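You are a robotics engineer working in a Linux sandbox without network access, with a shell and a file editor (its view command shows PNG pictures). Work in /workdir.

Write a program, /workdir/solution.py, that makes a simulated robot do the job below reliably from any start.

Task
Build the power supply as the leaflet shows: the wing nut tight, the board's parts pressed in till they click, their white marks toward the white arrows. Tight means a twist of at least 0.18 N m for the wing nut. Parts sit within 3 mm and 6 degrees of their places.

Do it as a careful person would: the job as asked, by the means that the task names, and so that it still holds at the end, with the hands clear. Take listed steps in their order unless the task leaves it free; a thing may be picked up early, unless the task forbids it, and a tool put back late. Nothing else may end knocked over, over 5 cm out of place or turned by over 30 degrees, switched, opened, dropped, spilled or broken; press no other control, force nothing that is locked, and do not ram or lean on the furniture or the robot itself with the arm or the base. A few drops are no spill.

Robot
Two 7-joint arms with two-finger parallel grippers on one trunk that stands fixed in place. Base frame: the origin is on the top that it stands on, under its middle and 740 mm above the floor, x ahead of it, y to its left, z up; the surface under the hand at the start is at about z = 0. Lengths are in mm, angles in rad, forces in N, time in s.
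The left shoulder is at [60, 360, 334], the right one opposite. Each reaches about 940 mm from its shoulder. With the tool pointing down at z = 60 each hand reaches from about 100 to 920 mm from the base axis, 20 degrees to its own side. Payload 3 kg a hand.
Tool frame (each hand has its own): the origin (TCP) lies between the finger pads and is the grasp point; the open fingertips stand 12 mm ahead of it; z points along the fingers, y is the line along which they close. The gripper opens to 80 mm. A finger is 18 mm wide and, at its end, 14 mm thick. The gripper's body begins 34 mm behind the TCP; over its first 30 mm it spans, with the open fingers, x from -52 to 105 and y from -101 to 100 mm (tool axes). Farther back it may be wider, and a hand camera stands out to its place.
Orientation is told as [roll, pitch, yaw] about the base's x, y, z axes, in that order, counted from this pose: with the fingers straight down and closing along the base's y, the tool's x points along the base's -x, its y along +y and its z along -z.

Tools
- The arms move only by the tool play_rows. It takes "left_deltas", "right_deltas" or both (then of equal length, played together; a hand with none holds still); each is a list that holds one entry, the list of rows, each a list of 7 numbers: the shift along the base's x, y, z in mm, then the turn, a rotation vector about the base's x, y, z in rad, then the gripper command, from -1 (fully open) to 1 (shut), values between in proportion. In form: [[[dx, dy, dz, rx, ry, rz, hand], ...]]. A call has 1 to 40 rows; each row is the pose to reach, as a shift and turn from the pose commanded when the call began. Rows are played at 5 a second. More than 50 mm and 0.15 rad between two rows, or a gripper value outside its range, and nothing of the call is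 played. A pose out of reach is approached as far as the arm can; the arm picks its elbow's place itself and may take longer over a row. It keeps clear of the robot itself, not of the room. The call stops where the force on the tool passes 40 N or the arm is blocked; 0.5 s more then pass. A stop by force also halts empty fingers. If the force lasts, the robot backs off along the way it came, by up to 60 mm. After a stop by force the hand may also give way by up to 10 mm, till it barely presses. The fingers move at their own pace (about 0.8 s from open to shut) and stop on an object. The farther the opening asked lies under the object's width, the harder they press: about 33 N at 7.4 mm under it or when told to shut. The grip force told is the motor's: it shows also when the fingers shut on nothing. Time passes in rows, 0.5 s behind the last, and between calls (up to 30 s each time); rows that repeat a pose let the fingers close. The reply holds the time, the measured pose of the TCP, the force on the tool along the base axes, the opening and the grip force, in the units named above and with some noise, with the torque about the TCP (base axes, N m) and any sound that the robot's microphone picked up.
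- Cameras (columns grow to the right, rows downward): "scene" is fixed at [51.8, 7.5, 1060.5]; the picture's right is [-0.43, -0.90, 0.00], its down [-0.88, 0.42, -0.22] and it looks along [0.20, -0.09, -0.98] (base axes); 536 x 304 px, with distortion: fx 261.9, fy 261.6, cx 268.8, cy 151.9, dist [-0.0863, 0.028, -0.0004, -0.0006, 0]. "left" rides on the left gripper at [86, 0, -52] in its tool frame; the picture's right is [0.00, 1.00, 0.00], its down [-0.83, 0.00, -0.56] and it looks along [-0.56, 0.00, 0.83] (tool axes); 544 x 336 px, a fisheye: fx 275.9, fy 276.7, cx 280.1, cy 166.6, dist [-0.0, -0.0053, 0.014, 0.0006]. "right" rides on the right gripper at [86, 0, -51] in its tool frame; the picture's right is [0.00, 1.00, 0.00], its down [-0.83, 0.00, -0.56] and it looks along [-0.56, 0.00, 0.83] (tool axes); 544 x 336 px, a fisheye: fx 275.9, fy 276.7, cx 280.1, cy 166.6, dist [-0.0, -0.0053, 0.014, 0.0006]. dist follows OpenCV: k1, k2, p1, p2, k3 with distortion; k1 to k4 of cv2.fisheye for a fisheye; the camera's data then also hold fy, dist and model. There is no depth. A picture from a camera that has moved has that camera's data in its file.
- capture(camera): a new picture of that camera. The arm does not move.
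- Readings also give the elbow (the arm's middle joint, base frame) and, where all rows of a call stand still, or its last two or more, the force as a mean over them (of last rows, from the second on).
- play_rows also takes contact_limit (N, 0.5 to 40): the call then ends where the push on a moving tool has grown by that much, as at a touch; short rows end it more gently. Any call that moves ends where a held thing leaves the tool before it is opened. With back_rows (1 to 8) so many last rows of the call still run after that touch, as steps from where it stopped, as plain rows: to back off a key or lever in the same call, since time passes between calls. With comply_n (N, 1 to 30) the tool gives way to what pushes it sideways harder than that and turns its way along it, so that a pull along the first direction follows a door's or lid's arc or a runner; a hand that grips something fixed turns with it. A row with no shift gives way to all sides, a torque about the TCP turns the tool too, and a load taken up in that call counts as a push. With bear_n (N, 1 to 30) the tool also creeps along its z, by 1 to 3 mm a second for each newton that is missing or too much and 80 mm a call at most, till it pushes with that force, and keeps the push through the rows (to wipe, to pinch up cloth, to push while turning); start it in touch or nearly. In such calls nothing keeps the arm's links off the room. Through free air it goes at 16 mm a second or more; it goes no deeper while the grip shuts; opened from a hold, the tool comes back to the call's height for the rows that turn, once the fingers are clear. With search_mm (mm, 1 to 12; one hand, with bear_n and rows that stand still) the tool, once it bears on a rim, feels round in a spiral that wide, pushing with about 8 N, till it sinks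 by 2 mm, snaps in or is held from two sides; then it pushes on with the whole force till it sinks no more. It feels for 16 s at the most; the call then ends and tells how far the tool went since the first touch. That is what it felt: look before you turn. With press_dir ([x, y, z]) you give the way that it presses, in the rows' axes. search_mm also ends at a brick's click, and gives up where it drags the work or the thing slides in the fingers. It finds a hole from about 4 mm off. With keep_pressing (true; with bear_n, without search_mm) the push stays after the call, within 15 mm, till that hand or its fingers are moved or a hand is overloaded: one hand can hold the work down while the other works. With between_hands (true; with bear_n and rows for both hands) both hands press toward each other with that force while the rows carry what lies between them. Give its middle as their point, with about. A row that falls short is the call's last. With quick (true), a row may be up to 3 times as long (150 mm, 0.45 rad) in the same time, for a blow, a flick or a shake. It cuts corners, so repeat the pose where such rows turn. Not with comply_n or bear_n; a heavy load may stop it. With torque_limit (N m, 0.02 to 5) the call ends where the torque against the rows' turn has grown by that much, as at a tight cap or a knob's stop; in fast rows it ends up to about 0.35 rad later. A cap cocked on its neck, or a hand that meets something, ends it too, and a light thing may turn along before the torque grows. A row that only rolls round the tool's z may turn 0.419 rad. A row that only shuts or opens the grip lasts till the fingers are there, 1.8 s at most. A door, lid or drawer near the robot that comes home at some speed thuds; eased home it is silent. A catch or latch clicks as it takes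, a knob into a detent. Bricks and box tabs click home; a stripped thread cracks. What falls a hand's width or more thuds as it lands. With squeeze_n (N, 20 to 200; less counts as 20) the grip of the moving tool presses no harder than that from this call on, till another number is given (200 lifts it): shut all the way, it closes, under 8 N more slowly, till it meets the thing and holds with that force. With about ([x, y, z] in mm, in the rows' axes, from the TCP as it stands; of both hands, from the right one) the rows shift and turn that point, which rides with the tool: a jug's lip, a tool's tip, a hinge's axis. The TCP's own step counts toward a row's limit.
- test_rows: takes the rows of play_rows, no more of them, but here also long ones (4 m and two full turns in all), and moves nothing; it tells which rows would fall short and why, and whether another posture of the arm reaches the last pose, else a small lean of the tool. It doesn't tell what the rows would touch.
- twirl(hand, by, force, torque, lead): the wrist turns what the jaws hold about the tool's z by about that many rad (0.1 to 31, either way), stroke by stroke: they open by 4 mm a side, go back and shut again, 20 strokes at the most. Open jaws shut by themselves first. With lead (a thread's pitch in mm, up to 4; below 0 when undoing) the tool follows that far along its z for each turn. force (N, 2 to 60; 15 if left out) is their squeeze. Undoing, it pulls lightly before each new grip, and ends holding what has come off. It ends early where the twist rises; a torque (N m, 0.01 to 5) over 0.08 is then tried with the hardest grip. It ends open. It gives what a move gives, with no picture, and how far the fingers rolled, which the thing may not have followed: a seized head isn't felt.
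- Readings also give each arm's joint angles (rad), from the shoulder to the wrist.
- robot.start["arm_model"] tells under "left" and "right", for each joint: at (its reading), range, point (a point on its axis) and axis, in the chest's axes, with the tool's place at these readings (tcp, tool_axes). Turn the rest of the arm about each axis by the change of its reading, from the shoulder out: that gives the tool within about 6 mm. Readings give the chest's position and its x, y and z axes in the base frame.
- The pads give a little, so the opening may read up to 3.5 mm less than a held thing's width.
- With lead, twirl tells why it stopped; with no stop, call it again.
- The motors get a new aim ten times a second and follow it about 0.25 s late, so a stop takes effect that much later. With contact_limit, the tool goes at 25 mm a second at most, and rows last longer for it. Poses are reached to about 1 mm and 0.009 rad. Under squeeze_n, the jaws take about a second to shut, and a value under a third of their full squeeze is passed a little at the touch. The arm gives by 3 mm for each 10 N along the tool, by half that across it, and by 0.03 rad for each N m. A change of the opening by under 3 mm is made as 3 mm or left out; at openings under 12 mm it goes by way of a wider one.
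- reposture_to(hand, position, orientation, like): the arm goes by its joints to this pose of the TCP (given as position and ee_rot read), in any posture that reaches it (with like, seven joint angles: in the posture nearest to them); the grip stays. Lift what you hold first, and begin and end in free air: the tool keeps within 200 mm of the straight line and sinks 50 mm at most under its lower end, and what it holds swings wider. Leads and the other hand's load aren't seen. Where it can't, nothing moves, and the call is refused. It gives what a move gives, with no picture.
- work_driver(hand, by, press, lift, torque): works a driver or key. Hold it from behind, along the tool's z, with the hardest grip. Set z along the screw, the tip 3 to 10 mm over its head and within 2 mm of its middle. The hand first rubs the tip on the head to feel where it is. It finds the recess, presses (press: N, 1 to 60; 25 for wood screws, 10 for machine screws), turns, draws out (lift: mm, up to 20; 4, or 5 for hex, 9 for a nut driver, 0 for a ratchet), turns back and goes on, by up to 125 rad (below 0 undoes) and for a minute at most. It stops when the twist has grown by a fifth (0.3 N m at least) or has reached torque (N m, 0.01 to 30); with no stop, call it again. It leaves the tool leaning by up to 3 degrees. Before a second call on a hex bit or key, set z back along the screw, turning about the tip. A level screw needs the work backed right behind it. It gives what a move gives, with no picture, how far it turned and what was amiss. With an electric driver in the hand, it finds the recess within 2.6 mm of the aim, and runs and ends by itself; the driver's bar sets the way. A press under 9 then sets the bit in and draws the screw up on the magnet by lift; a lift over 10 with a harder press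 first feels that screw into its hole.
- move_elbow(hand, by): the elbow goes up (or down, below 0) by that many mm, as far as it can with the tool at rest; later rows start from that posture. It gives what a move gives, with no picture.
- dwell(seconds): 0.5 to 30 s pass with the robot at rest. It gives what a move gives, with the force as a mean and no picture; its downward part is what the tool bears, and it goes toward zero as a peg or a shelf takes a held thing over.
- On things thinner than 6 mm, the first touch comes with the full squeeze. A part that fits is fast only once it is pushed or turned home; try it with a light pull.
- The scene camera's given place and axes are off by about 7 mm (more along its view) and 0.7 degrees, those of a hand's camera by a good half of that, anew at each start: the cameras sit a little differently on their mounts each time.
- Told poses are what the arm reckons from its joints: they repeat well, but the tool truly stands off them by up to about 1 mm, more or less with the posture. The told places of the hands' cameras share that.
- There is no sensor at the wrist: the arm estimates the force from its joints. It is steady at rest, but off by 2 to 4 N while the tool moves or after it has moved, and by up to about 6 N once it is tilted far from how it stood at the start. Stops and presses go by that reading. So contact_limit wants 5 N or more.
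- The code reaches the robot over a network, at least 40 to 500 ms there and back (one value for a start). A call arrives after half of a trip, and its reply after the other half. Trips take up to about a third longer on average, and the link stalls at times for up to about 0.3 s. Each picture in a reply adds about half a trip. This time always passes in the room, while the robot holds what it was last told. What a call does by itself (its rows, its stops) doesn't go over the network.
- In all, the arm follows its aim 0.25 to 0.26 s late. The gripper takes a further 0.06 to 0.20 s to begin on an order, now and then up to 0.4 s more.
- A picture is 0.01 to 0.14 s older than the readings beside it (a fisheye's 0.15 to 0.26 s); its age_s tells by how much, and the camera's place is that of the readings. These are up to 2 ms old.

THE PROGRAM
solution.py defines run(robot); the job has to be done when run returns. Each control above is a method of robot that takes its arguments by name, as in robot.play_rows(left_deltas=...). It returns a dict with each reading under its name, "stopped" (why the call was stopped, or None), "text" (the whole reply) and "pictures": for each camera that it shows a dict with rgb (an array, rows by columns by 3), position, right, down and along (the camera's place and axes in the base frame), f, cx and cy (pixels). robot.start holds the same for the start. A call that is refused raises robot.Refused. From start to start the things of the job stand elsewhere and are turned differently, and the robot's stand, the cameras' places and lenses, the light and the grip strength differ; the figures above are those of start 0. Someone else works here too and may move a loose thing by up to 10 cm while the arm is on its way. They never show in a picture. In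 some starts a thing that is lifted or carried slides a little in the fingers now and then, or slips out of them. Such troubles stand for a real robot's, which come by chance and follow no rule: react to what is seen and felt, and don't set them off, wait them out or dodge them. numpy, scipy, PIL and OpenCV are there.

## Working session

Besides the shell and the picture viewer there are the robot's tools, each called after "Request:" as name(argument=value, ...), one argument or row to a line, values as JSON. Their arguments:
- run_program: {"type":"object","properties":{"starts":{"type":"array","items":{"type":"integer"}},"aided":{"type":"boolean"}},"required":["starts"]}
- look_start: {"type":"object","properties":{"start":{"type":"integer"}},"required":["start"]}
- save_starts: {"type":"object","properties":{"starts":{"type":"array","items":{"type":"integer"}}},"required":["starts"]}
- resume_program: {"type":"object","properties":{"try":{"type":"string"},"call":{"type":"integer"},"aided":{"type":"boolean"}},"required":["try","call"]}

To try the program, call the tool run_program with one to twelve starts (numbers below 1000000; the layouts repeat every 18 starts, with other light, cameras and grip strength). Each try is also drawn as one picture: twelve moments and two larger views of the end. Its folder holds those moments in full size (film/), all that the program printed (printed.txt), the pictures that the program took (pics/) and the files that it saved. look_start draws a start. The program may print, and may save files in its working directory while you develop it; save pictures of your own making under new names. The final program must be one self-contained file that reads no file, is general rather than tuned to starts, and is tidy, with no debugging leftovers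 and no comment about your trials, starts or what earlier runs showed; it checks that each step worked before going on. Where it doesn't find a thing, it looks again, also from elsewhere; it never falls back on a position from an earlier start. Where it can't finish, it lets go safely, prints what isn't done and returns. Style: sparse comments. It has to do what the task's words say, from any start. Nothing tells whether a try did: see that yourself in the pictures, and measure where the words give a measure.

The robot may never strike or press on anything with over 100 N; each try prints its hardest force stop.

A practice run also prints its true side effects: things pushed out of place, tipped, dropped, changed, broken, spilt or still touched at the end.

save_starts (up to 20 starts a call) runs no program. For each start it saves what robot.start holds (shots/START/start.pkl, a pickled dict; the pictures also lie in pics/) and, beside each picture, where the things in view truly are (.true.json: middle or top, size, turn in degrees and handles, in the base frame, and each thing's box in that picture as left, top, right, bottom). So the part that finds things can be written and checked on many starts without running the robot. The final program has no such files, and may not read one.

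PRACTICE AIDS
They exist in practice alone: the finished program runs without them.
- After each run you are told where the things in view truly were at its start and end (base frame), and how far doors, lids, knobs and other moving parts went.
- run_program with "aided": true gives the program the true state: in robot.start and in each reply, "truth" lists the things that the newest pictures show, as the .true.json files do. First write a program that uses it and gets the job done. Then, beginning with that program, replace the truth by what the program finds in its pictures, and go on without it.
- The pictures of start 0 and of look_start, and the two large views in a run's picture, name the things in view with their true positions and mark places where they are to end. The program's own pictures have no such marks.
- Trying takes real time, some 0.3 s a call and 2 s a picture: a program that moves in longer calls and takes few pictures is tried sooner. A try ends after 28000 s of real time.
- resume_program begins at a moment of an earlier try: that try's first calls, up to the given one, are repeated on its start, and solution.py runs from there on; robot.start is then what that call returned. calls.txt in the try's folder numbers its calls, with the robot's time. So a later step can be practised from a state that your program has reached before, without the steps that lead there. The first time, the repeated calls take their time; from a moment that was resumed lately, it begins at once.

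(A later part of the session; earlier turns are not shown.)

```bash
cd /workdir; ls; ls src runs; wc -l src/*.py
```

```text
ba.py
cam0.py
chk.py
dev.py
devlib.py
exp.py
expbase.py
fb2.py
fitboard.py
fitparts.py
kin0.py
kin1.py
mk.sh
mont.py
parts0.py
pics
runs
shots
solution.py
src
start0
tmp
runs:
002_start1
003_start0
004_start0
005_start0
006_start0
007_start3
008_start8
009_start1
009_start4
010_start1
011_start11
011_start15
011_start16
011_start2
011_start7
011_start9

src:
10_base.py
15_debug.py
20_shape.py
25_models.py
27_parts.py
30_view.py
32_search.py
34_calib.py
36_locate.py
50_arm.py
55_motion.py
   70 src/10_base.py
   10 src/15_debug.py
  112 src/20_shape.py
   74 src/25_models.py
  121 src/27_parts.py
  152 src/30_view.py
   43 src/32_search.py
   28 src/34_calib.py
   36 src/36_locate.py
  102 src/50_arm.py
  215 src/55_motion.py
  963 total
```

```bash
cd /workdir; cat src/10_base.py src/15_debug.py src/20_shape.py src/25_models.py src/27_parts.py
```

```text
"""Builds the power supply with two arms, guided by the hand cameras. Lengths are in mm."""
from dataclasses import dataclass
from functools import cached_property

import cv2
import numpy as np
from scipy import ndimage
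from scipy.optimize import least_squares
from scipy.spatial.transform import Rotation

HANDS = ("left", "right")
UP = np.array([0.0, 0.0, 1.0])


class Trouble(Exception):
    """A step did not work."""


# ---------------------------------------------------------------- poses (4 x 4 matrices)

def pose(position=(0, 0, 0), axes=np.eye(3)):
    result = np.eye(4)
    result[:3, :3], result[:3, 3] = axes, position
    return result


def shift(x=0.0, y=0.0, z=0.0):
    return pose((x, y, z))


def turn(axes, degrees):
    return pose(axes=Rotation.from_euler(axes, degrees, degrees=True).as_matrix())


def twist(six):
    return pose(six[:3], Rotation.from_rotvec(six[3:6]).as_matrix())


def inverse(frame):
    return pose(-frame[:3, :3].T @ frame[:3, 3], frame[:3, :3].T)


def carry(frame, points):
    return np.asarray(points) @ frame[:3, :3].T + frame[:3, 3]


def unit(vectors):
    return vectors / (np.linalg.norm(vectors, axis=-1, keepdims=True) + 1e-12)


def grid(*axes):
    return np.stack(np.meshgrid(*axes), -1).reshape(-1, len(axes))


def gap(first, second):
    """Distance in mm and angle in degrees between two poses."""
    step = inverse(first) @ second
    return np.linalg.norm(step[:3, 3]), np.degrees(Rotation.from_matrix(step[:3, :3]).magnitude())


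def heading(vector):
    return np.degrees(np.arctan2(vector[1], vector[0]))


def lean(frame):
    return np.degrees(np.arccos(np.clip(frame[2, 2], -1, 1)))


DOWN = turn("y", 180)

import pickle, time
np.set_printoptions(precision=2, suppress=True, linewidth=170)
LOG = []
TAG = [""]
def debug(*a):
    print("  .", *[round(float(x), 2) if isinstance(x, (float, np.floating)) else x for x in a], flush=True)
def record(view, picture, cell):
    LOG.append(dict(tag=TAG[0], pic=picture, hand=view.hand, tool=view.tool, mount=view.mount, opening=view.opening, joints=cell.arms[HANDS.index(view.hand)].joints, told=cell.arms[HANDS.index(view.hand)].tool, truth=cell.reply.get("truth"), time=cell.reply["time"]))
def save_log():
    pickle.dump(LOG, open("log.pkl", "wb"))

# ---------------------------------------------------------------- shapes

# Colour under the bench's usual light, spread of its hue, spread of its brightness (both as logarithms).
PAINTS = {
    "mat": ((90, 115, 135), 0.07, 0.40), "pcb": ((28, 112, 45), 0.35, 0.40), "trace": ((55, 160, 85), 0.35, 0.40),
    "white": ((185, 180, 168), 0.08, 0.35), "black": ((40, 38, 38), 0.10, 0.55), "hole": ((12, 12, 12), 0.15, 0.60),
    "steel": ((135, 128, 120), 0.08, 0.60), "brass": ((135, 100, 35), 0.22, 0.55), "green": ((52, 125, 55), 0.20, 0.50),
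    "orange": ((205, 115, 40), 0.20, 0.40), "blue": ((28, 50, 115), 0.20, 0.45), "red": ((100, 26, 26), 0.25, 0.45),
    "copper": ((125, 55, 20), 0.25, 0.55), "yellow": ((115, 92, 28), 0.20, 0.45), "grey": ((115, 110, 105), 0.06, 0.40),
    "paper": ((150, 145, 125), 0.20, 0.50), "other": ((110, 110, 110), 0.60, 0.90),
}
PAINT = {name: index for index, name in enumerate(PAINTS)}
COLOURS, HUE_SPREAD, SHADE_SPREAD = (np.array(column, float) for column in zip(*PAINTS.values()))
SHADE_UNKNOWN = np.isin(np.arange(len(PAINTS)), [PAINT["steel"], PAINT["other"]])


def circle(x, y, radius, corners=24):
    angles = (np.arange(corners) + 0.5) * 2 * np.pi / corners
    radius = radius * (1 + (np.pi / corners) ** 2 / 3)
    return np.c_[x + radius * np.cos(angles), y + radius * np.sin(angles)]


def rectangle(x, y, dx, dy):
    return np.array([[-1, -1], [1, -1], [1, 1], [-1, 1]]) * (dx / 2, dy / 2) + (x, y)


class Shape:
    """Painted convex prisms. Their edges are kept as short pieces, with the faces that meet there."""

    def __init__(self, piece=4.0):
        self.piece = piece
        self.planes, self.starts, self.paints = np.zeros((0, 4)), [], []
        self.ends, self.faces, self.smooth = np.zeros((0, 2, 3)), np.zeros((0, 2, 3)), np.zeros(0, bool)
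        self.corners, self.balls = np.zeros((0, 3)), np.zeros((0, 4))

    def prism(self, outline, low, high, paint, frame=np.eye(4), taper=1.0):
        outline = np.asarray(outline, float)
        after = np.roll(outline, -1, 0)
        if np.sum(outline[:, 0] * after[:, 1] - outline[:, 1] * after[:, 0]) < 0:
            return self.prism(outline[::-1], low, high, paint, frame, taper)
        count, axis = len(outline), frame[:3, 2]
        tapered = outline.mean(0) + taper * (outline - outline.mean(0))
        bottom, top = (carry(frame, np.c_[rim, np.full(count, z)]) for rim, z in ((outline, low), (tapered, high)))
        sides = unit(np.cross(np.roll(top, -1, 0) - top, top - bottom))
        normals, corners = np.vstack([sides, axis, -axis]), np.vstack([bottom, top])
        reach = np.sum(normals * np.vstack([top, top[0], bottom[0]]), 1)
        self.starts.append(len(self.planes))
        self.paints.append(PAINT[paint])
        self.planes = np.vstack([self.planes, np.c_[normals, reach]])
        self.corners = np.vstack([self.corners, corners])
        middle = corners.mean(0)
        self.balls = np.vstack([self.balls, np.r_[middle, np.linalg.norm(corners - middle, axis=1).max()]])
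        edges = [(top[i - 1], top[i], sides[i - 1], axis, False) for i in range(count)]
        if high - low > 0.5:
            edges += [(bottom[i - 1], bottom[i], sides[i - 1], -axis, False) for i in range(count)]
            edges += [(bottom[i], top[i], sides[i - 1], sides[i], count > 10) for i in range(count)]
        ends, faces, smooth = [], [], []
        for first, last, face, other_face, rounded in edges:
            stops = np.linspace(first, last, 2 + max(int(np.linalg.norm(last - first) / self.piece - 0.37), 0))
            ends += list(zip(stops[:-1], stops[1:]))
            faces += [(face, other_face)] * (len(stops) - 1)
            smooth += [rounded] * (len(stops) - 1)
        self.ends, self.faces = np.vstack([self.ends, ends]), np.vstack([self.faces, faces])
        self.smooth = np.r_[self.smooth, smooth]
        return self

    def box(self, x, y, dx, dy, low, high, paint="other", frame=np.eye(4)):
        return self.prism(rectangle(x, y, dx, dy), low, high, paint, frame)

    def rod(self, x, y, diameter, low, high, paint="other", frame=np.eye(4), taper=1.0):
        return self.prism(circle(x, y, diameter / 2, 24 if diameter > 9 else 12), low, high, paint, frame, taper)

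    def mark(self, outline, level, paint, frame=np.eye(4)):
        return self.prism(outline, level - 0.05, level + 0.05, paint, frame)

    def distance(self, place, points):
        """How far the points are from the shape at that place, at least."""
        heights = carry(inverse(place), points) @ self.planes[:, :3].T - self.planes[:, 3]
        return np.maximum.reduceat(heights, self.starts, -1).min(-1)

    def cast(self, place, rays):
        """Depth, paint and normal where unit rays from the origin meet the shape at that place."""
        normals = (self.planes[:, :3] @ place[:3, :3].T).astype(np.float32)
        reach = (self.planes[:, 3] + normals @ place[:3, 3]).astype(np.float32)
        rays, centres = rays.astype(np.float32), carry(place, self.balls[:, :3])
        passing = (centres @ rays.T) ** 2 > (np.sum(centres ** 2, 1) - self.balls[:, 3] ** 2)[:, None]
        depth, paint, face = np.full(len(rays), np.inf), np.zeros(len(rays), int), np.zeros(len(rays), int)
        for first, last, colour, near in zip(self.starts, self.starts[1:] + [None], self.paints, passing):
            index = np.flatnonzero(near)
            if not len(index):
                continue
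            slope = normals[first:last] @ rays[index].T + np.float32(1e-12)
            crossing = reach[first:last, None] / slope
            entering = np.where(slope < 0, crossing, -np.inf)
            entry = entering.max(0)
            hit = (entry > 0) & (entry < np.where(slope > 0, crossing, np.inf).min(0)) & (entry < depth[index])
            index = index[hit]
            depth[index], paint[index], face[index] = entry[hit], colour, first + entering[:, hit].argmax(0)
        return depth, paint, normals[face]


def cast(things, rays, background="other"):
    depth, paint = np.full(len(rays), np.inf), np.full(len(rays), PAINT[background])
    normal, owner = np.zeros((len(rays), 3)), np.full(len(rays), -1)
    for index, (shape, place) in enumerate(things):
        hit, hit_paint, hit_normal = shape.cast(place, rays)
        nearer = hit < depth
        depth[nearer], paint[nearer], normal[nearer] = hit[nearer], hit_paint[nearer], hit_normal[nearer]
        owner[nearer] = index
    return depth, paint, normal, owner


# ---------------------------------------------------------------- the hand, the board and its parts

SIDE = turn("z", 90) @ turn("x", 90)            # outlines in (y, z), drawn out along x
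FRONT = turn("x", 90)                           # outlines in (x, z), drawn out along -y

FINGER = (Shape(5).box(0, 7, 18, 14, -6, 12).box(0, 21, 21, 12, -36, -24)
          .prism([(5, -6), (14, -5), (27, -24), (15, -24)], -10, 10, "other", SIDE))
PAD_SEEN = Shape(1e3).box(0, 7, 18, 14, -6, 10.5).box(0, 21, 21, 12, -36, -24).prism(
    [(5, -6), (14, -5), (27, -24), (15, -24)], -10, 10, "other", SIDE)
PALM_SEEN = Shape(1e3).box(0, 0, 44, 204, -100, -34)
PALM = (Shape(9).prism([(-17, -102), (17, -102), (22, -50), (22, 50), (17, 102), (-17, 102), (-22, 50), (-22, -50)], -48, -34, "other")
        .prism([(-19, -103), (19, -103), (31, -30), (31, 30), (19, 103), (-19, 103), (-31, 30), (-31, -30)], -104, -48, "other")
        .box(-38, 0, 28, 32, -79, -42).box(50, 0, 70, 24, -82, -58).rod(0, 0, 110, -200, -104)
        .box(0, 0, 25, 25, -12.5, 12.5, "other", shift(88, 0, -51) @ turn("y", -34)))


def hand_shapes(opening, tool=np.eye(4), finger=FINGER):
    half = shift(y=opening / 2)
    return [(finger, tool @ half), (finger, tool @ turn("z", 180) @ half), (PALM, tool)]


# The board's frame lies on the bench under the chassis' middle; the white arrows are on the sockets' -x side.
PCB_TOP = 15.9
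SOCKETS = {"stud": (0, 112), "C1": (36, 33.8), "C2": (36, -18.25), "card": (36, -70.3), "sink": (36, -124.3),
           "fuse": (-36.1, 33.8), "relay": (-36.1, -18.25), "knob": (-36.1, -70.3), "plug": (-36.1, -124.3)}


def board_shape():
    at = {name: shift(*spot) for name, spot in SOCKETS.items()}
    board = Shape(6).box(0, 0, 150, 320, 0, 7.35, "steel").box(0, -47.15, 135.7, 213.9, 14.3, PCB_TOP, "pcb")
    board.mark(rectangle(-57.3, 112.45, 20.5, 56.7), 7.35, "white").rod(0, 112, 5, 7, 58.8, "steel")
    for name, away in (("C1", 20.85), ("C2", 20.85), ("card", 11.8), ("relay", 20.85), ("knob", 18.85), ("plug", 13.85)):
        board.mark([(3.6 - away, 0), (-3.6 - away, 4.8), (-3.6 - away, -4.8)], PCB_TOP, "white", at[name])
    for name in ("C1", "C2"):
        board.rod(0, 0, 32.4, PCB_TOP, 26.3, "white", at[name]).mark(circle(0, 0, 12.5), 26.3, "other", at[name])
    board.box(0, 0, 10.7, 45.6, PCB_TOP, 27.7, "black", at["card"]).mark(rectangle(0, 0, 2, 36.4), 27.7, "hole", at["card"])
    board.box(-0.6, 0, 3, 9.8, PCB_TOP, 35.7, "black", at["sink"]).box(1.55, 0, 1.3, 9.8, PCB_TOP, 35.7, "steel", at["sink"])
    board.box(0, 0, 31.8, 31.8, PCB_TOP, 27.7, "black", at["relay"])
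    for slot in ((8.5, 0, 1.9, 6.9), (-8.1, 0, 6.9, 1.9), (0, 8.5, 6.9, 1.9), (0, -8.5, 6.9, 1.9)):
        board.mark(rectangle(*slot), 27.7, "hole", at["relay"])
    board.rod(0, 0, 19.4, PCB_TOP, 25.1, "steel", at["knob"]).rod(0, 0, 5.4, 25.1, 38.8, "steel", at["knob"])
    board.box(0, 0, 14.9, 27.9, PCB_TOP, 26.8, "green", at["plug"]).mark(rectangle(0, 0, 8.2, 20.8), 26.8, "other", at["plug"])
    for end in (-1, 1):
        board.box(0, end * 16.4, 16.5, 12, PCB_TOP, 24.45, "black", at["fuse"])
        for wall in ((7, end * 16.4, 2.5, 12), (-7, end * 16.4, 2.5, 12), (0, end * 21.1, 16.5, 2.5)):
            board.box(*wall, 24.45, 31.9, "brass", at["fuse"])
    for x, start in ((5.8, -118), (1.75, -62), (-2.3, -8), (61.8, -145)):
        board.mark(rectangle(x, (start + 55) / 2, 2.4, 55 - start), PCB_TOP, "trace")
    return board.mark(rectangle(22, -146.6, 80, 2.4), PCB_TOP, "trace")


BOARD = board_shape()
BOARD_BULK = Shape(8).box(0, 0, 150, 320, 0, 7.5).box(0, -47.15, 135.7, 213.9, 7.5, PCB_TOP).box(0, 112, 6, 6, 7, 59)
for socket, size in (("C1", (30, 30, 0, 26.3)), ("C2", (30, 30, 0, 26.3)), ("card", (11, 46, 0, 27.7)),
                     ("sink", (5, 10, 0, 35.7)), ("relay", (32, 32, 0, 27.7)), ("knob", (19, 19, 0, 25.1)),
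                     ("knob", (6, 6, 0, 38.8)), ("plug", (15, 28, 0, 26.8))):
    BOARD_BULK.box(*SOCKETS[socket], *size)
for end in (-16.5, 16.5):
    BOARD_BULK.box(0, end, 16.5, 12, 0, 32, "other", shift(*SOCKETS["fuse"]))

HOLDER = (Shape(8).box(0, 0, 52, 230, 0, 7.4, "steel").box(0, 28, 35.6, 46.5, 7.4, 21.7, "black")
          .box(0, 90, 35.7, 35.7, 7.4, 21.7, "black").mark(rectangle(0, 90, 24.4, 24.4), 21.7, "other")
          .box(0, -32, 35.6, 33.8, 7.4, 21.7, "black").mark(rectangle(0, -32, 10, 22), 21.7, "other")
          .box(0, -73.7, 21.4, 6.3, 7.4, 15.4, "black").box(0, -102.8, 21.4, 6.3, 7.4, 15.4, "black"))
HOLDER_BULK = Shape(8).box(0, 0, 52, 230, 0, 7.5).box(0, 29.5, 36, 157, 0, 22).box(0, -88, 22, 36, 0, 22)
CARD_SLOT = shift(-1.8, 28, 35.3)

# The leaflet's frame lies on the bench under the middle of its front edge.
LEAFLET_BULK = Shape(15).prism([(-2, 0), (198, 0), (143, 268), (133, 268)], -212, 212, "other", FRONT)
LEAFLET = Shape(15).prism([(0, 0), (12, 0), (12 + 51, 100), (51, 100)], -210, 210, "paper", FRONT)
LEAFLET_SITE = (Shape(1e3).prism([(0, 0), (12, 0), (12 + 51, 100), (51, 100)], -210, 210, "paper", FRONT)
                .mark(rectangle(-20, 0, 40, 500), 0, "mat").mark(rectangle(30, 235, 60, 50), 0, "mat")
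                .mark(rectangle(30, -235, 60, 50), 0, "mat"))


# Each part's frame lies in its middle, with z up as it is fitted and its white mark toward -x.

def with_bore(shape, diameter, low, high, paint="hole"):
    return shape.mark(circle(0, 0, diameter / 2, 12), low, paint).mark(circle(0, 0, diameter / 2, 12), high, paint)


def seat_shape():
    return with_bore(Shape().rod(0, 0, 57.9, -8, -4.4, "black").rod(0, 0, 20.6, -4.4, 7.8, "black"), 6.5, -8, 7.8)


def toroid_shape():
    shape = Shape().rod(0, 0, 58.8, -6.2, 6.2, "yellow")
    for half in (np.eye(4), turn("x", 180)):
        shape.rod(0, 0, 58.4, 6.2, 10.8, "copper", half, 0.97).rod(0, 0, 56.6, 10.8, 13.8, "copper", half, 0.875)
        shape.mark(circle(0, 0, 12.3), 13.8, "other", half)
    return shape


def disc_shape():
    return with_bore(Shape().rod(0, 0, 50.1, -1.5, 7.5, "grey").rod(0, 0, 19.7, -7.5, -1.5, "grey"), 6.4, -7.5, 7.5)


def nut_shape():
    shape = with_bore(Shape(3).rod(0, 0, 12.8, -8.4, 0.6, "brass"), 5.9, -8.4, 0.6, "other")
    wing = np.array([(5.8, -7.7), (11.6, -5.9), (17.1, 1.4), (16.1, 8.4), (11.1, 7.2), (5.8, 0)])
    return shape.prism(wing, -1.1, 1.1, "brass", SIDE).prism(wing * (-1, 1), -1.1, 1.1, "brass", SIDE)


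def capacitor_shape():
    shape = Shape().rod(0, 0, 23.9, -23.2, 18.4, "blue").box(-11.4, 0, 1.2, 8, -22.2, 17, "white")
    shape.mark(circle(0, 0, 10.4), 18.4, "black").mark(rectangle(-9.2, 0, 4.9, 8.6), 18.7, "white")
    return shape.box(0, 5, 4, 1.2, 18.4, 23.4, "steel").box(0, -5, 4, 1.2, 18.4, 23.4, "steel")


def card_shape():
    shape = Shape().box(0, 0, 1.7, 43.8, -13.4, 21, "red").box(0, 0, 1.7, 35.7, -20.6, -13.4, "brass")
    shape.mark(rectangle(0, 16.5, 14, 8), -0.95, "white", SIDE)
    return shape.box(-3, -12.6, 4.4, 8.5, -8.5, 0.5, "blue").box(-2.1, 7.5, 2.6, 18.7, -6.5, 0.5, "black")


def sink_shape():
    shape = Shape().box(0, 0, 9.1, 29.8, -15, 15, "black")
    for y in np.linspace(-14.2, 14.2, 7):
        shape.box(0, y, 20.8, 1.6, -15, 15, "black")
    return shape.mark(rectangle(0, 0, 5.1, 10.8), -15, "hole").mark(rectangle(0, 0, 5.1, 10.8), 15, "hole")


def fuse_shape():
    shape = Shape().rod(0, 0, 9.7, -9.6, 9.6, "white", FRONT)
    return shape.rod(0, 0, 10.2, 9.6, 19.1, "steel", FRONT).rod(0, 0, 10.2, -19.1, -9.6, "steel", FRONT)


def relay_shape():
    shape = Shape().box(0, 0, 27.5, 27.5, -7.8, 17.9, "orange")
    shape.mark(rectangle(0, 13.5, 14.2, 8), -13.9, "white", SIDE).mark(rectangle(-10.6, 0, 6.3, 14.2), 18, "white")
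    for blade in ((8.6, 0, 1, 6.1), (-8.1, 0, 6.1, 1), (0, 8.6, 6.1, 1), (0, -8.6, 6.1, 1)):
        shape.box(*blade, -17.9, -7.8, "brass")
    return shape


def knob_shape():
    shape = Shape().rod(0, 0, 23.5, -9.6, 9.3, "black").mark(circle(0, 0, 3.4, 12), -9.6, "hole")
    return shape.box(-6.6, 0, 11.2, 3.1, 9.3, 9.8, "white").box(-11.9, 0, 1, 3.1, -8.5, 9.3, "white")


def plug_shape():
    shape = Shape().box(0, 0, 14.6, 23.5, -3.3, 12.9, "green").box(-5.9, 0, 3.3, 10, 10.9, 13.2, "white")
    shape.prism([(3.9, -10.3), (3.9, 10.3), (-1.3, 10.3), (-3.9, 7.7), (-3.9, -7.7), (-1.3, -10.3)], -12.9, -3.3, "green")
    for y in (-7.6, 0, 7.6):
        shape.mark(rectangle(y, 4.3, 4.2, 5.8), 7.4, "black", SIDE).mark(circle(1.3, y, 2.5, 12), 13, "steel")
    return shape


@dataclass
class Kind:
    """`pinches` are (yaws, width, lowest z, highest z) of the faces that the fingers may close on."""
    shape: Shape
    bulk: Shape
    rests: list             # ways to lie on the bench, the usual ones first
    pinches: list
    seated: float           # height of its middle when it is home
    travel: float           # from its first touch to home
    spins: tuple = (0,)     # turns about z that change only its marks
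    alike: tuple = (np.eye(4),)
    round: bool = False


ANY_YAW, SQUARE = tuple(range(0, 360, 15)), (0, 90, 180, 270)
ACROSS_X, ACROSS_Y = (90, 270), (0, 180)
UPRIGHT, INVERTED, ON_BACK, ON_FACE, ON_EDGE = np.eye(4), turn("x", 180), turn("y", -90), turn("y", 90), turn("x", 90)
HALF_TURNS = (np.eye(4), turn("z", 180))
KINDS = {
    "seat": Kind(seat_shape(), Shape().rod(0, 0, 58, -8, -4.4).rod(0, 0, 21, -4.4, 8), [UPRIGHT, INVERTED @ turn("y", 28)],
                 [(ANY_YAW, 20.4, -4, 7.8), (ANY_YAW, 57.5, -8, -4.4)], 15.5, 51.5, round=True),
    "toroid": Kind(toroid_shape(), Shape().rod(0, 0, 58, -14, 14), [UPRIGHT, ON_FACE],
                   [(ANY_YAW, 58, -8, 8)], 25, 12.5, alike=(UPRIGHT, INVERTED), round=True),
    "disc": Kind(disc_shape(), Shape().rod(0, 0, 50, -1.5, 7.5).rod(0, 0, 20, -7.5, -1.5), [UPRIGHT, INVERTED],
                 [(ANY_YAW, 50, -1.5, 7.5)], 40.5, 26, round=True),
    "nut": Kind(nut_shape(), nut_shape(), [ON_FACE, UPRIGHT, INVERTED],
                [(ACROSS_X, 12.8, -8.4, 0.6), (ACROSS_Y, 34, 0, 5)], 56.4, 11, alike=HALF_TURNS),
    "capacitor": Kind(capacitor_shape(), Shape().rod(0, 0, 24, -23.2, 18.4).box(0, 0, 4, 11, 18.4, 23.5), [ON_FACE, UPRIGHT],
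                      [(ANY_YAW, 24, -23, 18)], 39.2, 10.4, spins=tuple(range(0, 360, 10))),
    "card": Kind(card_shape(), Shape().box(0, 0, 1.7, 44, -21, 21).box(-3, 0, 4.5, 34, -9, 7), [UPRIGHT, ON_FACE, ON_BACK],
                 [(ACROSS_X, 1.6, 9, 21), (ACROSS_Y, 44, -13, 21)], 41.1, 7.2, spins=(0, 180)),
    "sink": Kind(sink_shape(), Shape().box(0, 0, 21, 30, -15, 15), [ON_FACE, UPRIGHT, ON_EDGE],
                 [(ACROSS_X, 20.8, -15, 15), (ACROSS_Y, 30, -15, 15)], 31, 19.7,
                 alike=HALF_TURNS + (INVERTED, turn("y", 180))),
    "fuse": Kind(fuse_shape(), Shape().rod(0, 0, 10.2, -19, 19, "other", FRONT), [UPRIGHT],
                 [(ACROSS_X, 9.5, -1, 1)], 29.6, 6, alike=HALF_TURNS),
    "relay": Kind(relay_shape(), Shape().box(0, 0, 27.6, 27.6, -8, 18).box(0, 0, 22, 18, -18, -8), [ON_FACE, UPRIGHT, INVERTED],
                  [(SQUARE, 27.5, -7.8, 17.9)], 35.5, 10.1, spins=SQUARE),
    "knob": Kind(knob_shape(), Shape().rod(0, 0, 23.6, -9.6, 9.8), [UPRIGHT, ON_FACE, INVERTED],
                 [(ANY_YAW, 23.4, -9.6, 9.3)], 35.5, 13, spins=tuple(range(0, 360, 10))),
    "plug": Kind(plug_shape(), Shape().box(0, 0, 14.8, 23.6, -3.3, 13.2).box(0, 0, 7.8, 20.6, -13, -3.3),
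                 [ON_FACE, ON_EDGE, INVERTED], [(ACROSS_X, 14.6, -3.3, 12.9), (ACROSS_Y, 23.4, -3.3, 12.9), (ACROSS_Y, 20.6, -12.9, -3.3)],
                 30.1, 9.6, spins=(0, 180)),
}
STEPS = [("seat", "stud"), ("toroid", "stud"), ("disc", "stud"), ("nut", "stud"), ("capacitor", "C1"), ("capacitor", "C2"),
         ("card", "card"), ("sink", "sink"), ("fuse", "fuse"), ("relay", "relay"), ("knob", "knob"), ("plug", "plug")]
```

```bash
cd /workdir; cat src/30_view.py src/32_search.py src/34_calib.py src/36_locate.py
```

```text
# ---------------------------------------------------------------- pictures and fitting

class View:
    """A hand camera's picture. `tool` is the hand's pose, `mount` the camera's pose on the hand."""

    def __init__(self, picture, hand, tool, mount, opening, balance=1.0):
        self.rgb = (picture["rgb"] * balance).astype(np.float32)
        self.glaring = picture["rgb"].max(2) > 250
        self.focal = np.array([picture["f"], picture["fy"]])
        self.centre = np.array([picture["cx"], picture["cy"]])
        self.bend = np.r_[np.asarray(picture["dist"])[::-1], 1.0]
        self.hand, self.tool, self.mount, self.opening = hand, tool, mount, opening
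        self.hiding = []

    @property
    def camera(self):
        return self.tool @ self.mount

    @cached_property
    def odds(self):
        """The paints' odds, blank at the picture's rim and where the own hand shows."""
        height, width = self.rgb.shape[:2]
        pixels = grid(np.arange(2, width, 4.0), np.arange(2, height, 4.0))
        useful = self.inside(pixels) & np.isinf(cast(self.obstacles()[:3], self.rays(pixels))[0])
        useful = useful.reshape(len(range(2, height, 4)), -1).astype(np.uint8)
        return paint_odds(self) * cv2.resize(useful, (width, height), interpolation=cv2.INTER_NEAREST)

    def project(self, points):
        across = np.hypot(points[..., 0], points[..., 1]) + 1e-9
        angle = np.minimum(np.arctan2(across, points[..., 2]), 1.5)
        scale = angle * np.polyval(self.bend, angle ** 2) / across
        return points[..., :2] * scale[..., None] * self.focal + self.centre

    def rays(self, pixels):
        flat = (pixels - self.centre) / self.focal
        bent = angle = np.linalg.norm(flat, axis=-1) + 1e-9
        for _ in range(6):
            angle = bent / np.polyval(self.bend, angle ** 2)
        return np.concatenate([flat * (np.sin(angle) / bent)[..., None], np.cos(angle)[..., None]], -1)

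    def pixels(self, points):
        return self.project(carry(inverse(self.camera), points))

    def inside(self, pixels, border=3):
        size = np.array(self.rgb.shape[1::-1])
        within = np.all((pixels > border) & (pixels < size - 1 - border), -1)
        return within & (np.linalg.norm(pixels - self.centre, axis=-1) < 1.05 * self.focal[0])

    def obstacles(self):
        """The own hand and other known things in the way, in the camera's frame."""
        own = hand_shapes(self.opening, inverse(self.mount), PAD_SEEN)[:2] + [(PALM_SEEN, inverse(self.mount))]
        return own + [(shape, inverse(self.camera) @ place) for shape, place in self.hiding]


def sample(image, pixels):
    flat = pixels.reshape(len(pixels), -1, 2).astype(np.float32)
    values = cv2.remap(image, flat[..., 0], flat[..., 1], cv2.INTER_CUBIC, borderMode=cv2.BORDER_REPLICATE)
    return values.reshape(pixels.shape[:-1] + image.shape[2:])


class Edges:
    """The edge pieces of a shape that a view should show, with the contrast found across each."""

    STEP = 0.5

    def __init__(self, view, shape, place, reach, background):
        ends = carry(place, shape.ends)
        middle = ends.mean(1)
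        facing = np.einsum("nfk,nk->nf", shape.faces @ place[:3, :3].T, unit(middle)) < 0
        pixels = view.project(ends)
        along = pixels[:, 1] - pixels[:, 0]
        length = np.linalg.norm(along, axis=1)
        shown = np.where(shape.smooth, facing[:, 0] != facing[:, 1], facing.any(1))
        index = np.flatnonzero(shown & (length > 1) & view.inside(view.project(middle), reach + 2))
        spot, across = view.project(middle[index]), unit(along[index]) @ [[0, 1], [-1, 0]]
        probes = view.rays(spot + np.array([0, -0.9, 0.9])[:, None, None] * across).reshape(-1, 3)
        found = cast([(shape, place)] + view.obstacles(), probes, background)
        depth, paint, normal, owner = (a.reshape((3, len(index)) + a.shape[1:]) for a in found)
        distance = np.linalg.norm(middle[index], axis=1)
        hidden = (depth[0] < distance - 0.7) | ((owner > 0) & (depth < distance)).any(0)
        same = paint[1] == paint[2]
        crease = np.sum(normal[1] * normal[2], 1) < 0.85
        keep = ~hidden & (~same | crease) & (owner[1:] == 0).any(0)
        self.view, self.index = view, index[keep]
        self.points = shape.ends[self.index].mean(1)
        self.spot, self.across, self.outline = spot[keep], across[keep], ~same[keep]
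        self.weight = np.minimum(length[self.index] / 6, 1) * np.where(self.outline, 1, 0.5)
        self.offsets = np.arange(-reach, reach + 0.1, self.STEP)
        self.contrast = np.zeros((0, len(self.offsets)))
        if len(self.index):
            self.measure(along[self.index], paint[1, keep], paint[2, keep])

    def measure(self, along, before, after):
        steps = np.r_[self.offsets[0] - np.array([2, 1]) * self.STEP, self.offsets,
                      self.offsets[-1] + np.array([1, 2]) * self.STEP]
        grid = (self.spot[:, None, None] + self.across[:, None, None] * steps[:, None, None]
                + along[:, None, None] * np.linspace(-0.4, 0.4, 5)[:, None])
        profile = sample(self.view.rgb, grid).mean(2)
        slope = (profile[:, 4:] - profile[:, :-4] + profile[:, 3:-1] - profile[:, 1:-3]) / (6 * self.STEP)
        expected = COLOURS[after] - COLOURS[before]
        signed = (np.linalg.norm(expected, axis=1) > 85) & ~SHADE_UNKNOWN[before] & ~SHADE_UNKNOWN[after]
        size = np.linalg.norm(slope, axis=2)
        matching = np.maximum(np.einsum("nsk,nk->ns", slope, unit(expected)), 0.25 * size)
        self.contrast = np.where(signed[:, None], matching, size)
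        self.clear = self.contrast / (self.contrast + 2.5 + 0.05 * profile[:, 2:-2].mean(2))

    def expected(self, place):
        return np.sum((self.view.project(carry(place, self.points)) - self.spot) * self.across, 1)

    def nearest(self, expected, width):
        """Offset and trust of the best peak of contrast near each expected offset."""
        left, middle, right = self.contrast[:, :-2], self.contrast[:, 1:-1], self.contrast[:, 2:]
        peaks = self.offsets[1:-1] + self.STEP * np.clip(
            0.5 * (right - left) / np.maximum(2 * middle - left - right, 1e-6), -1, 1)
        merit = self.clear[:, 1:-1] ** 2 * ((middle >= left) & (middle > right))
        merit = merit * np.exp(-0.5 * ((peaks - expected[:, None]) / width) ** 2)
        rows, best = np.arange(len(peaks)), merit.argmax(1)
        return peaks[rows, best], merit[rows, best]


def fit_edges(views, shape, locate, spread, reaches=(6, 3, 2), background="mat"):
    """Finds the numbers for which locate(numbers, view), the shape's pose in each camera, suits the pictures.

    The numbers start at zero and are expected within `spread`. Also gives the share of edges that were found.
    """
    spread = np.asarray(spread, float)
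    numbers, share = np.zeros(len(spread)), 0.0
    for reach in reaches:
        sets = [Edges(view, shape, locate(numbers, view), reach + 1, background) for view in views]
        sets = [edges for edges in sets if len(edges.index)]
        if not sets:
            return numbers, 0.0

        def offsets(values):
            return [edges.expected(locate(values, edges.view)) for edges in sets]

        origin, base = numbers.copy(), np.concatenate(offsets(numbers))
        slopes = np.array([np.concatenate(offsets(numbers + step * 1e-3)) - base
                           for step in np.diag(spread)]).T * 1e3
        cuts = np.cumsum([len(edges.index) for edges in sets])[:-1]
        weight = np.concatenate([edges.weight for edges in sets])
        for width in np.geomspace(0.7 * reach, max(0.25 * reach, 0.6), 6):
            now = base + slopes @ ((numbers - origin) / spread)
            found, trust = np.hstack([edges.nearest(at, width) for edges, at in zip(sets, np.split(now, cuts))])
            weighted = slopes.T * (trust * weight / (0.7 * width) ** 2)
            numbers = numbers + spread * np.linalg.solve(weighted @ slopes + np.eye(len(spread)),
                                                         weighted @ (found - now) - numbers / spread)
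        outline = weight * np.concatenate([edges.outline for edges in sets])
        share = np.sum(np.minimum(trust / 0.3, 1) * outline) / (np.sum(outline) + 3)
    return numbers, share



def log_colour(rgb):
    """Brightness and two hue coordinates."""
    red, green, blue = np.moveaxis(np.log(rgb + 6.0), -1, 0)
    return (red + green + blue) / 3, red - green, blue - green


def paint_odds(view):
    """For each paint and pixel, the log of how much better that paint explains the pixel than the surroundings do."""
    rgb = cv2.GaussianBlur(view.rgb, (0, 0), 0.6)
    shade, warm, cool = log_colour(rgb)
    noise = np.sum(1 / (rgb + 6.0) ** 2, -1) * 2.0 + view.glaring * 0.03
    chances = []
    for usual, hue_spread, shade_spread in zip(np.transpose(log_colour(COLOURS)), HUE_SPREAD, SHADE_SPREAD):
        variance = hue_spread ** 2 + noise
        misfit = ((warm - usual[1]) ** 2 + (cool - usual[2]) ** 2) / variance + ((shade - usual[0]) / shade_spread) ** 2
        chances.append(np.exp(-0.5 * misfit) / (variance * shade_spread))
    chances = np.array(chances, np.float32)
    stray = 0.1 * chances[PAINT["other"]] + 0.02
    odds = np.log((chances + stray) / (0.5 * chances[PAINT["mat"]] + 0.5 * chances.mean(0) + stray))
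    odds[PAINT["other"]] = 0
    return np.clip(odds, -3, 3)


def colour_scores(view, shape, places, shifts=np.zeros((1, 3)), samples=900):
    """How well the picture's colours suit the shape at each place, for each shift of it; in mm^2 of evidence."""
    odds, to_camera = view.odds, inverse(view.camera)
    scores = np.zeros((len(places), len(shifts)))
    for row, place in zip(scores, places):
        seen = to_camera @ place
        outline = view.project(carry(seen, shape.corners))
        low, high = outline.min(0), outline.max(0)
        step = max(np.sqrt(np.prod(high - low) / samples), 0.8)
        pixels = grid(*(np.arange(first + step / 2, last, step) for first, last in zip(low, high)))
        rays = view.rays(pixels)
        depth, paint, _ = shape.cast(seen, rays)
        shown = depth < cast(view.obstacles(), rays)[0]
        moves = view.pixels(place[:3, 3] + shifts) - view.project(seen[:3, 3])
        columns, rows = np.moveaxis(np.rint(pixels[shown] + moves[:, None]).astype(int), -1, 0)
        found = odds[paint[shown], np.clip(rows, 0, odds.shape[1] - 1), np.clip(columns, 0, odds.shape[2] - 1)]
        row[:] = found @ (depth[shown] * step / view.focal[0]) ** 2
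    return scores


def untwist(frame):
    return np.r_[frame[:3, 3], Rotation.from_matrix(frame[:3, :3]).as_rotvec()]


def sight_board(view, place, reaches=(12, 8, 5, 3, 2), spread=(5, 5, 5, 0.02, 0.02, 0.02)):
    """The board's pose in the camera's frame, and the share of its edges that were found."""
    seen = inverse(view.camera) @ place
    ahead = shift(z=abs(seen[:3, 2] @ seen[:3, 3] / seen[2, 2]))
    numbers, share = fit_edges([view], BOARD, lambda n, _: ahead @ twist(n) @ inverse(ahead) @ seen, spread, reaches)
    return ahead @ twist(numbers) @ inverse(ahead) @ seen, share


def solve_mount(sightings, board):
    """The camera's pose on the hand and the board's place, from (tool pose, board in the camera) pairs."""
    middle = shift(0, -45, PCB_TOP)

    def unpack(numbers):
        return TOLD_MOUNT @ twist(numbers[:6]), board @ twist(np.r_[numbers[6:9], 0, 0, numbers[9]])

    def misfit(numbers):
        mount, place = unpack(numbers)
        errors = [untwist(inverse(place @ middle) @ tool @ mount @ seen @ middle) / np.repeat([0.5, 0.0025], 3)
                  for tool, seen in sightings]
        return np.r_[np.ravel(errors), numbers / [4, 4, 5, 0.01, 0.01, 0.01, 30, 30, 0.6, 0.2]]

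    return unpack(least_squares(misfit, np.zeros(10), x_scale="jac").x)


def set_down(shape, spot, spin):
    """The pose of a shape that rests on the bench at that spot, turned by `spin`."""
    return shift(spot[0], spot[1], -carry(spin, shape.corners)[:, 2].min()) @ spin


def refine(views, shape, place, spread, reaches=(5, 3, 2), background="mat"):
    """Fits the shape's edges, moving it along and turning it about the base's axes."""
    def moved(numbers):
        return shift(*place[:3, 3]) @ twist(numbers) @ pose(axes=place[:3, :3])

    numbers, share = fit_edges(views, shape, lambda n, view: inverse(view.camera) @ moved(n), spread, reaches, background)
    return moved(numbers), share


def best_places(views, shape, places, shifts, count, samples=500):
    """The most likely poses by colour, no two of them alike: (score, pose)."""
    scores = sum(colour_scores(view, shape, places, shifts, samples) for view in views) / len(views)
    found = []
    for k in np.argsort(-scores.max(1)):
        place = shift(*shifts[scores[k].argmax()]) @ places[k]
        if all(gap(place, other)[1] > 25 for _, other in found):
            found.append((scores[k].max(), place))
        if len(found) == count:
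            break
    return found


def best_spin(views, shape, place, spins):
    """The pose turned about its own axis so that the marks fit, and by how much it beats the unlike ones."""
    places = [place @ turn("z", spin) for spin in spins]
    scores = sum(colour_scores(view, shape, places, samples=2500)[:, 0] for view in views) / len(views)
    best = scores.argmax()
    unlike = np.abs((np.array(spins) - spins[best] + 180) % 360 - 180) > 35
    return places[best], scores[best], scores[best] - scores[unlike].max(initial=0)
```

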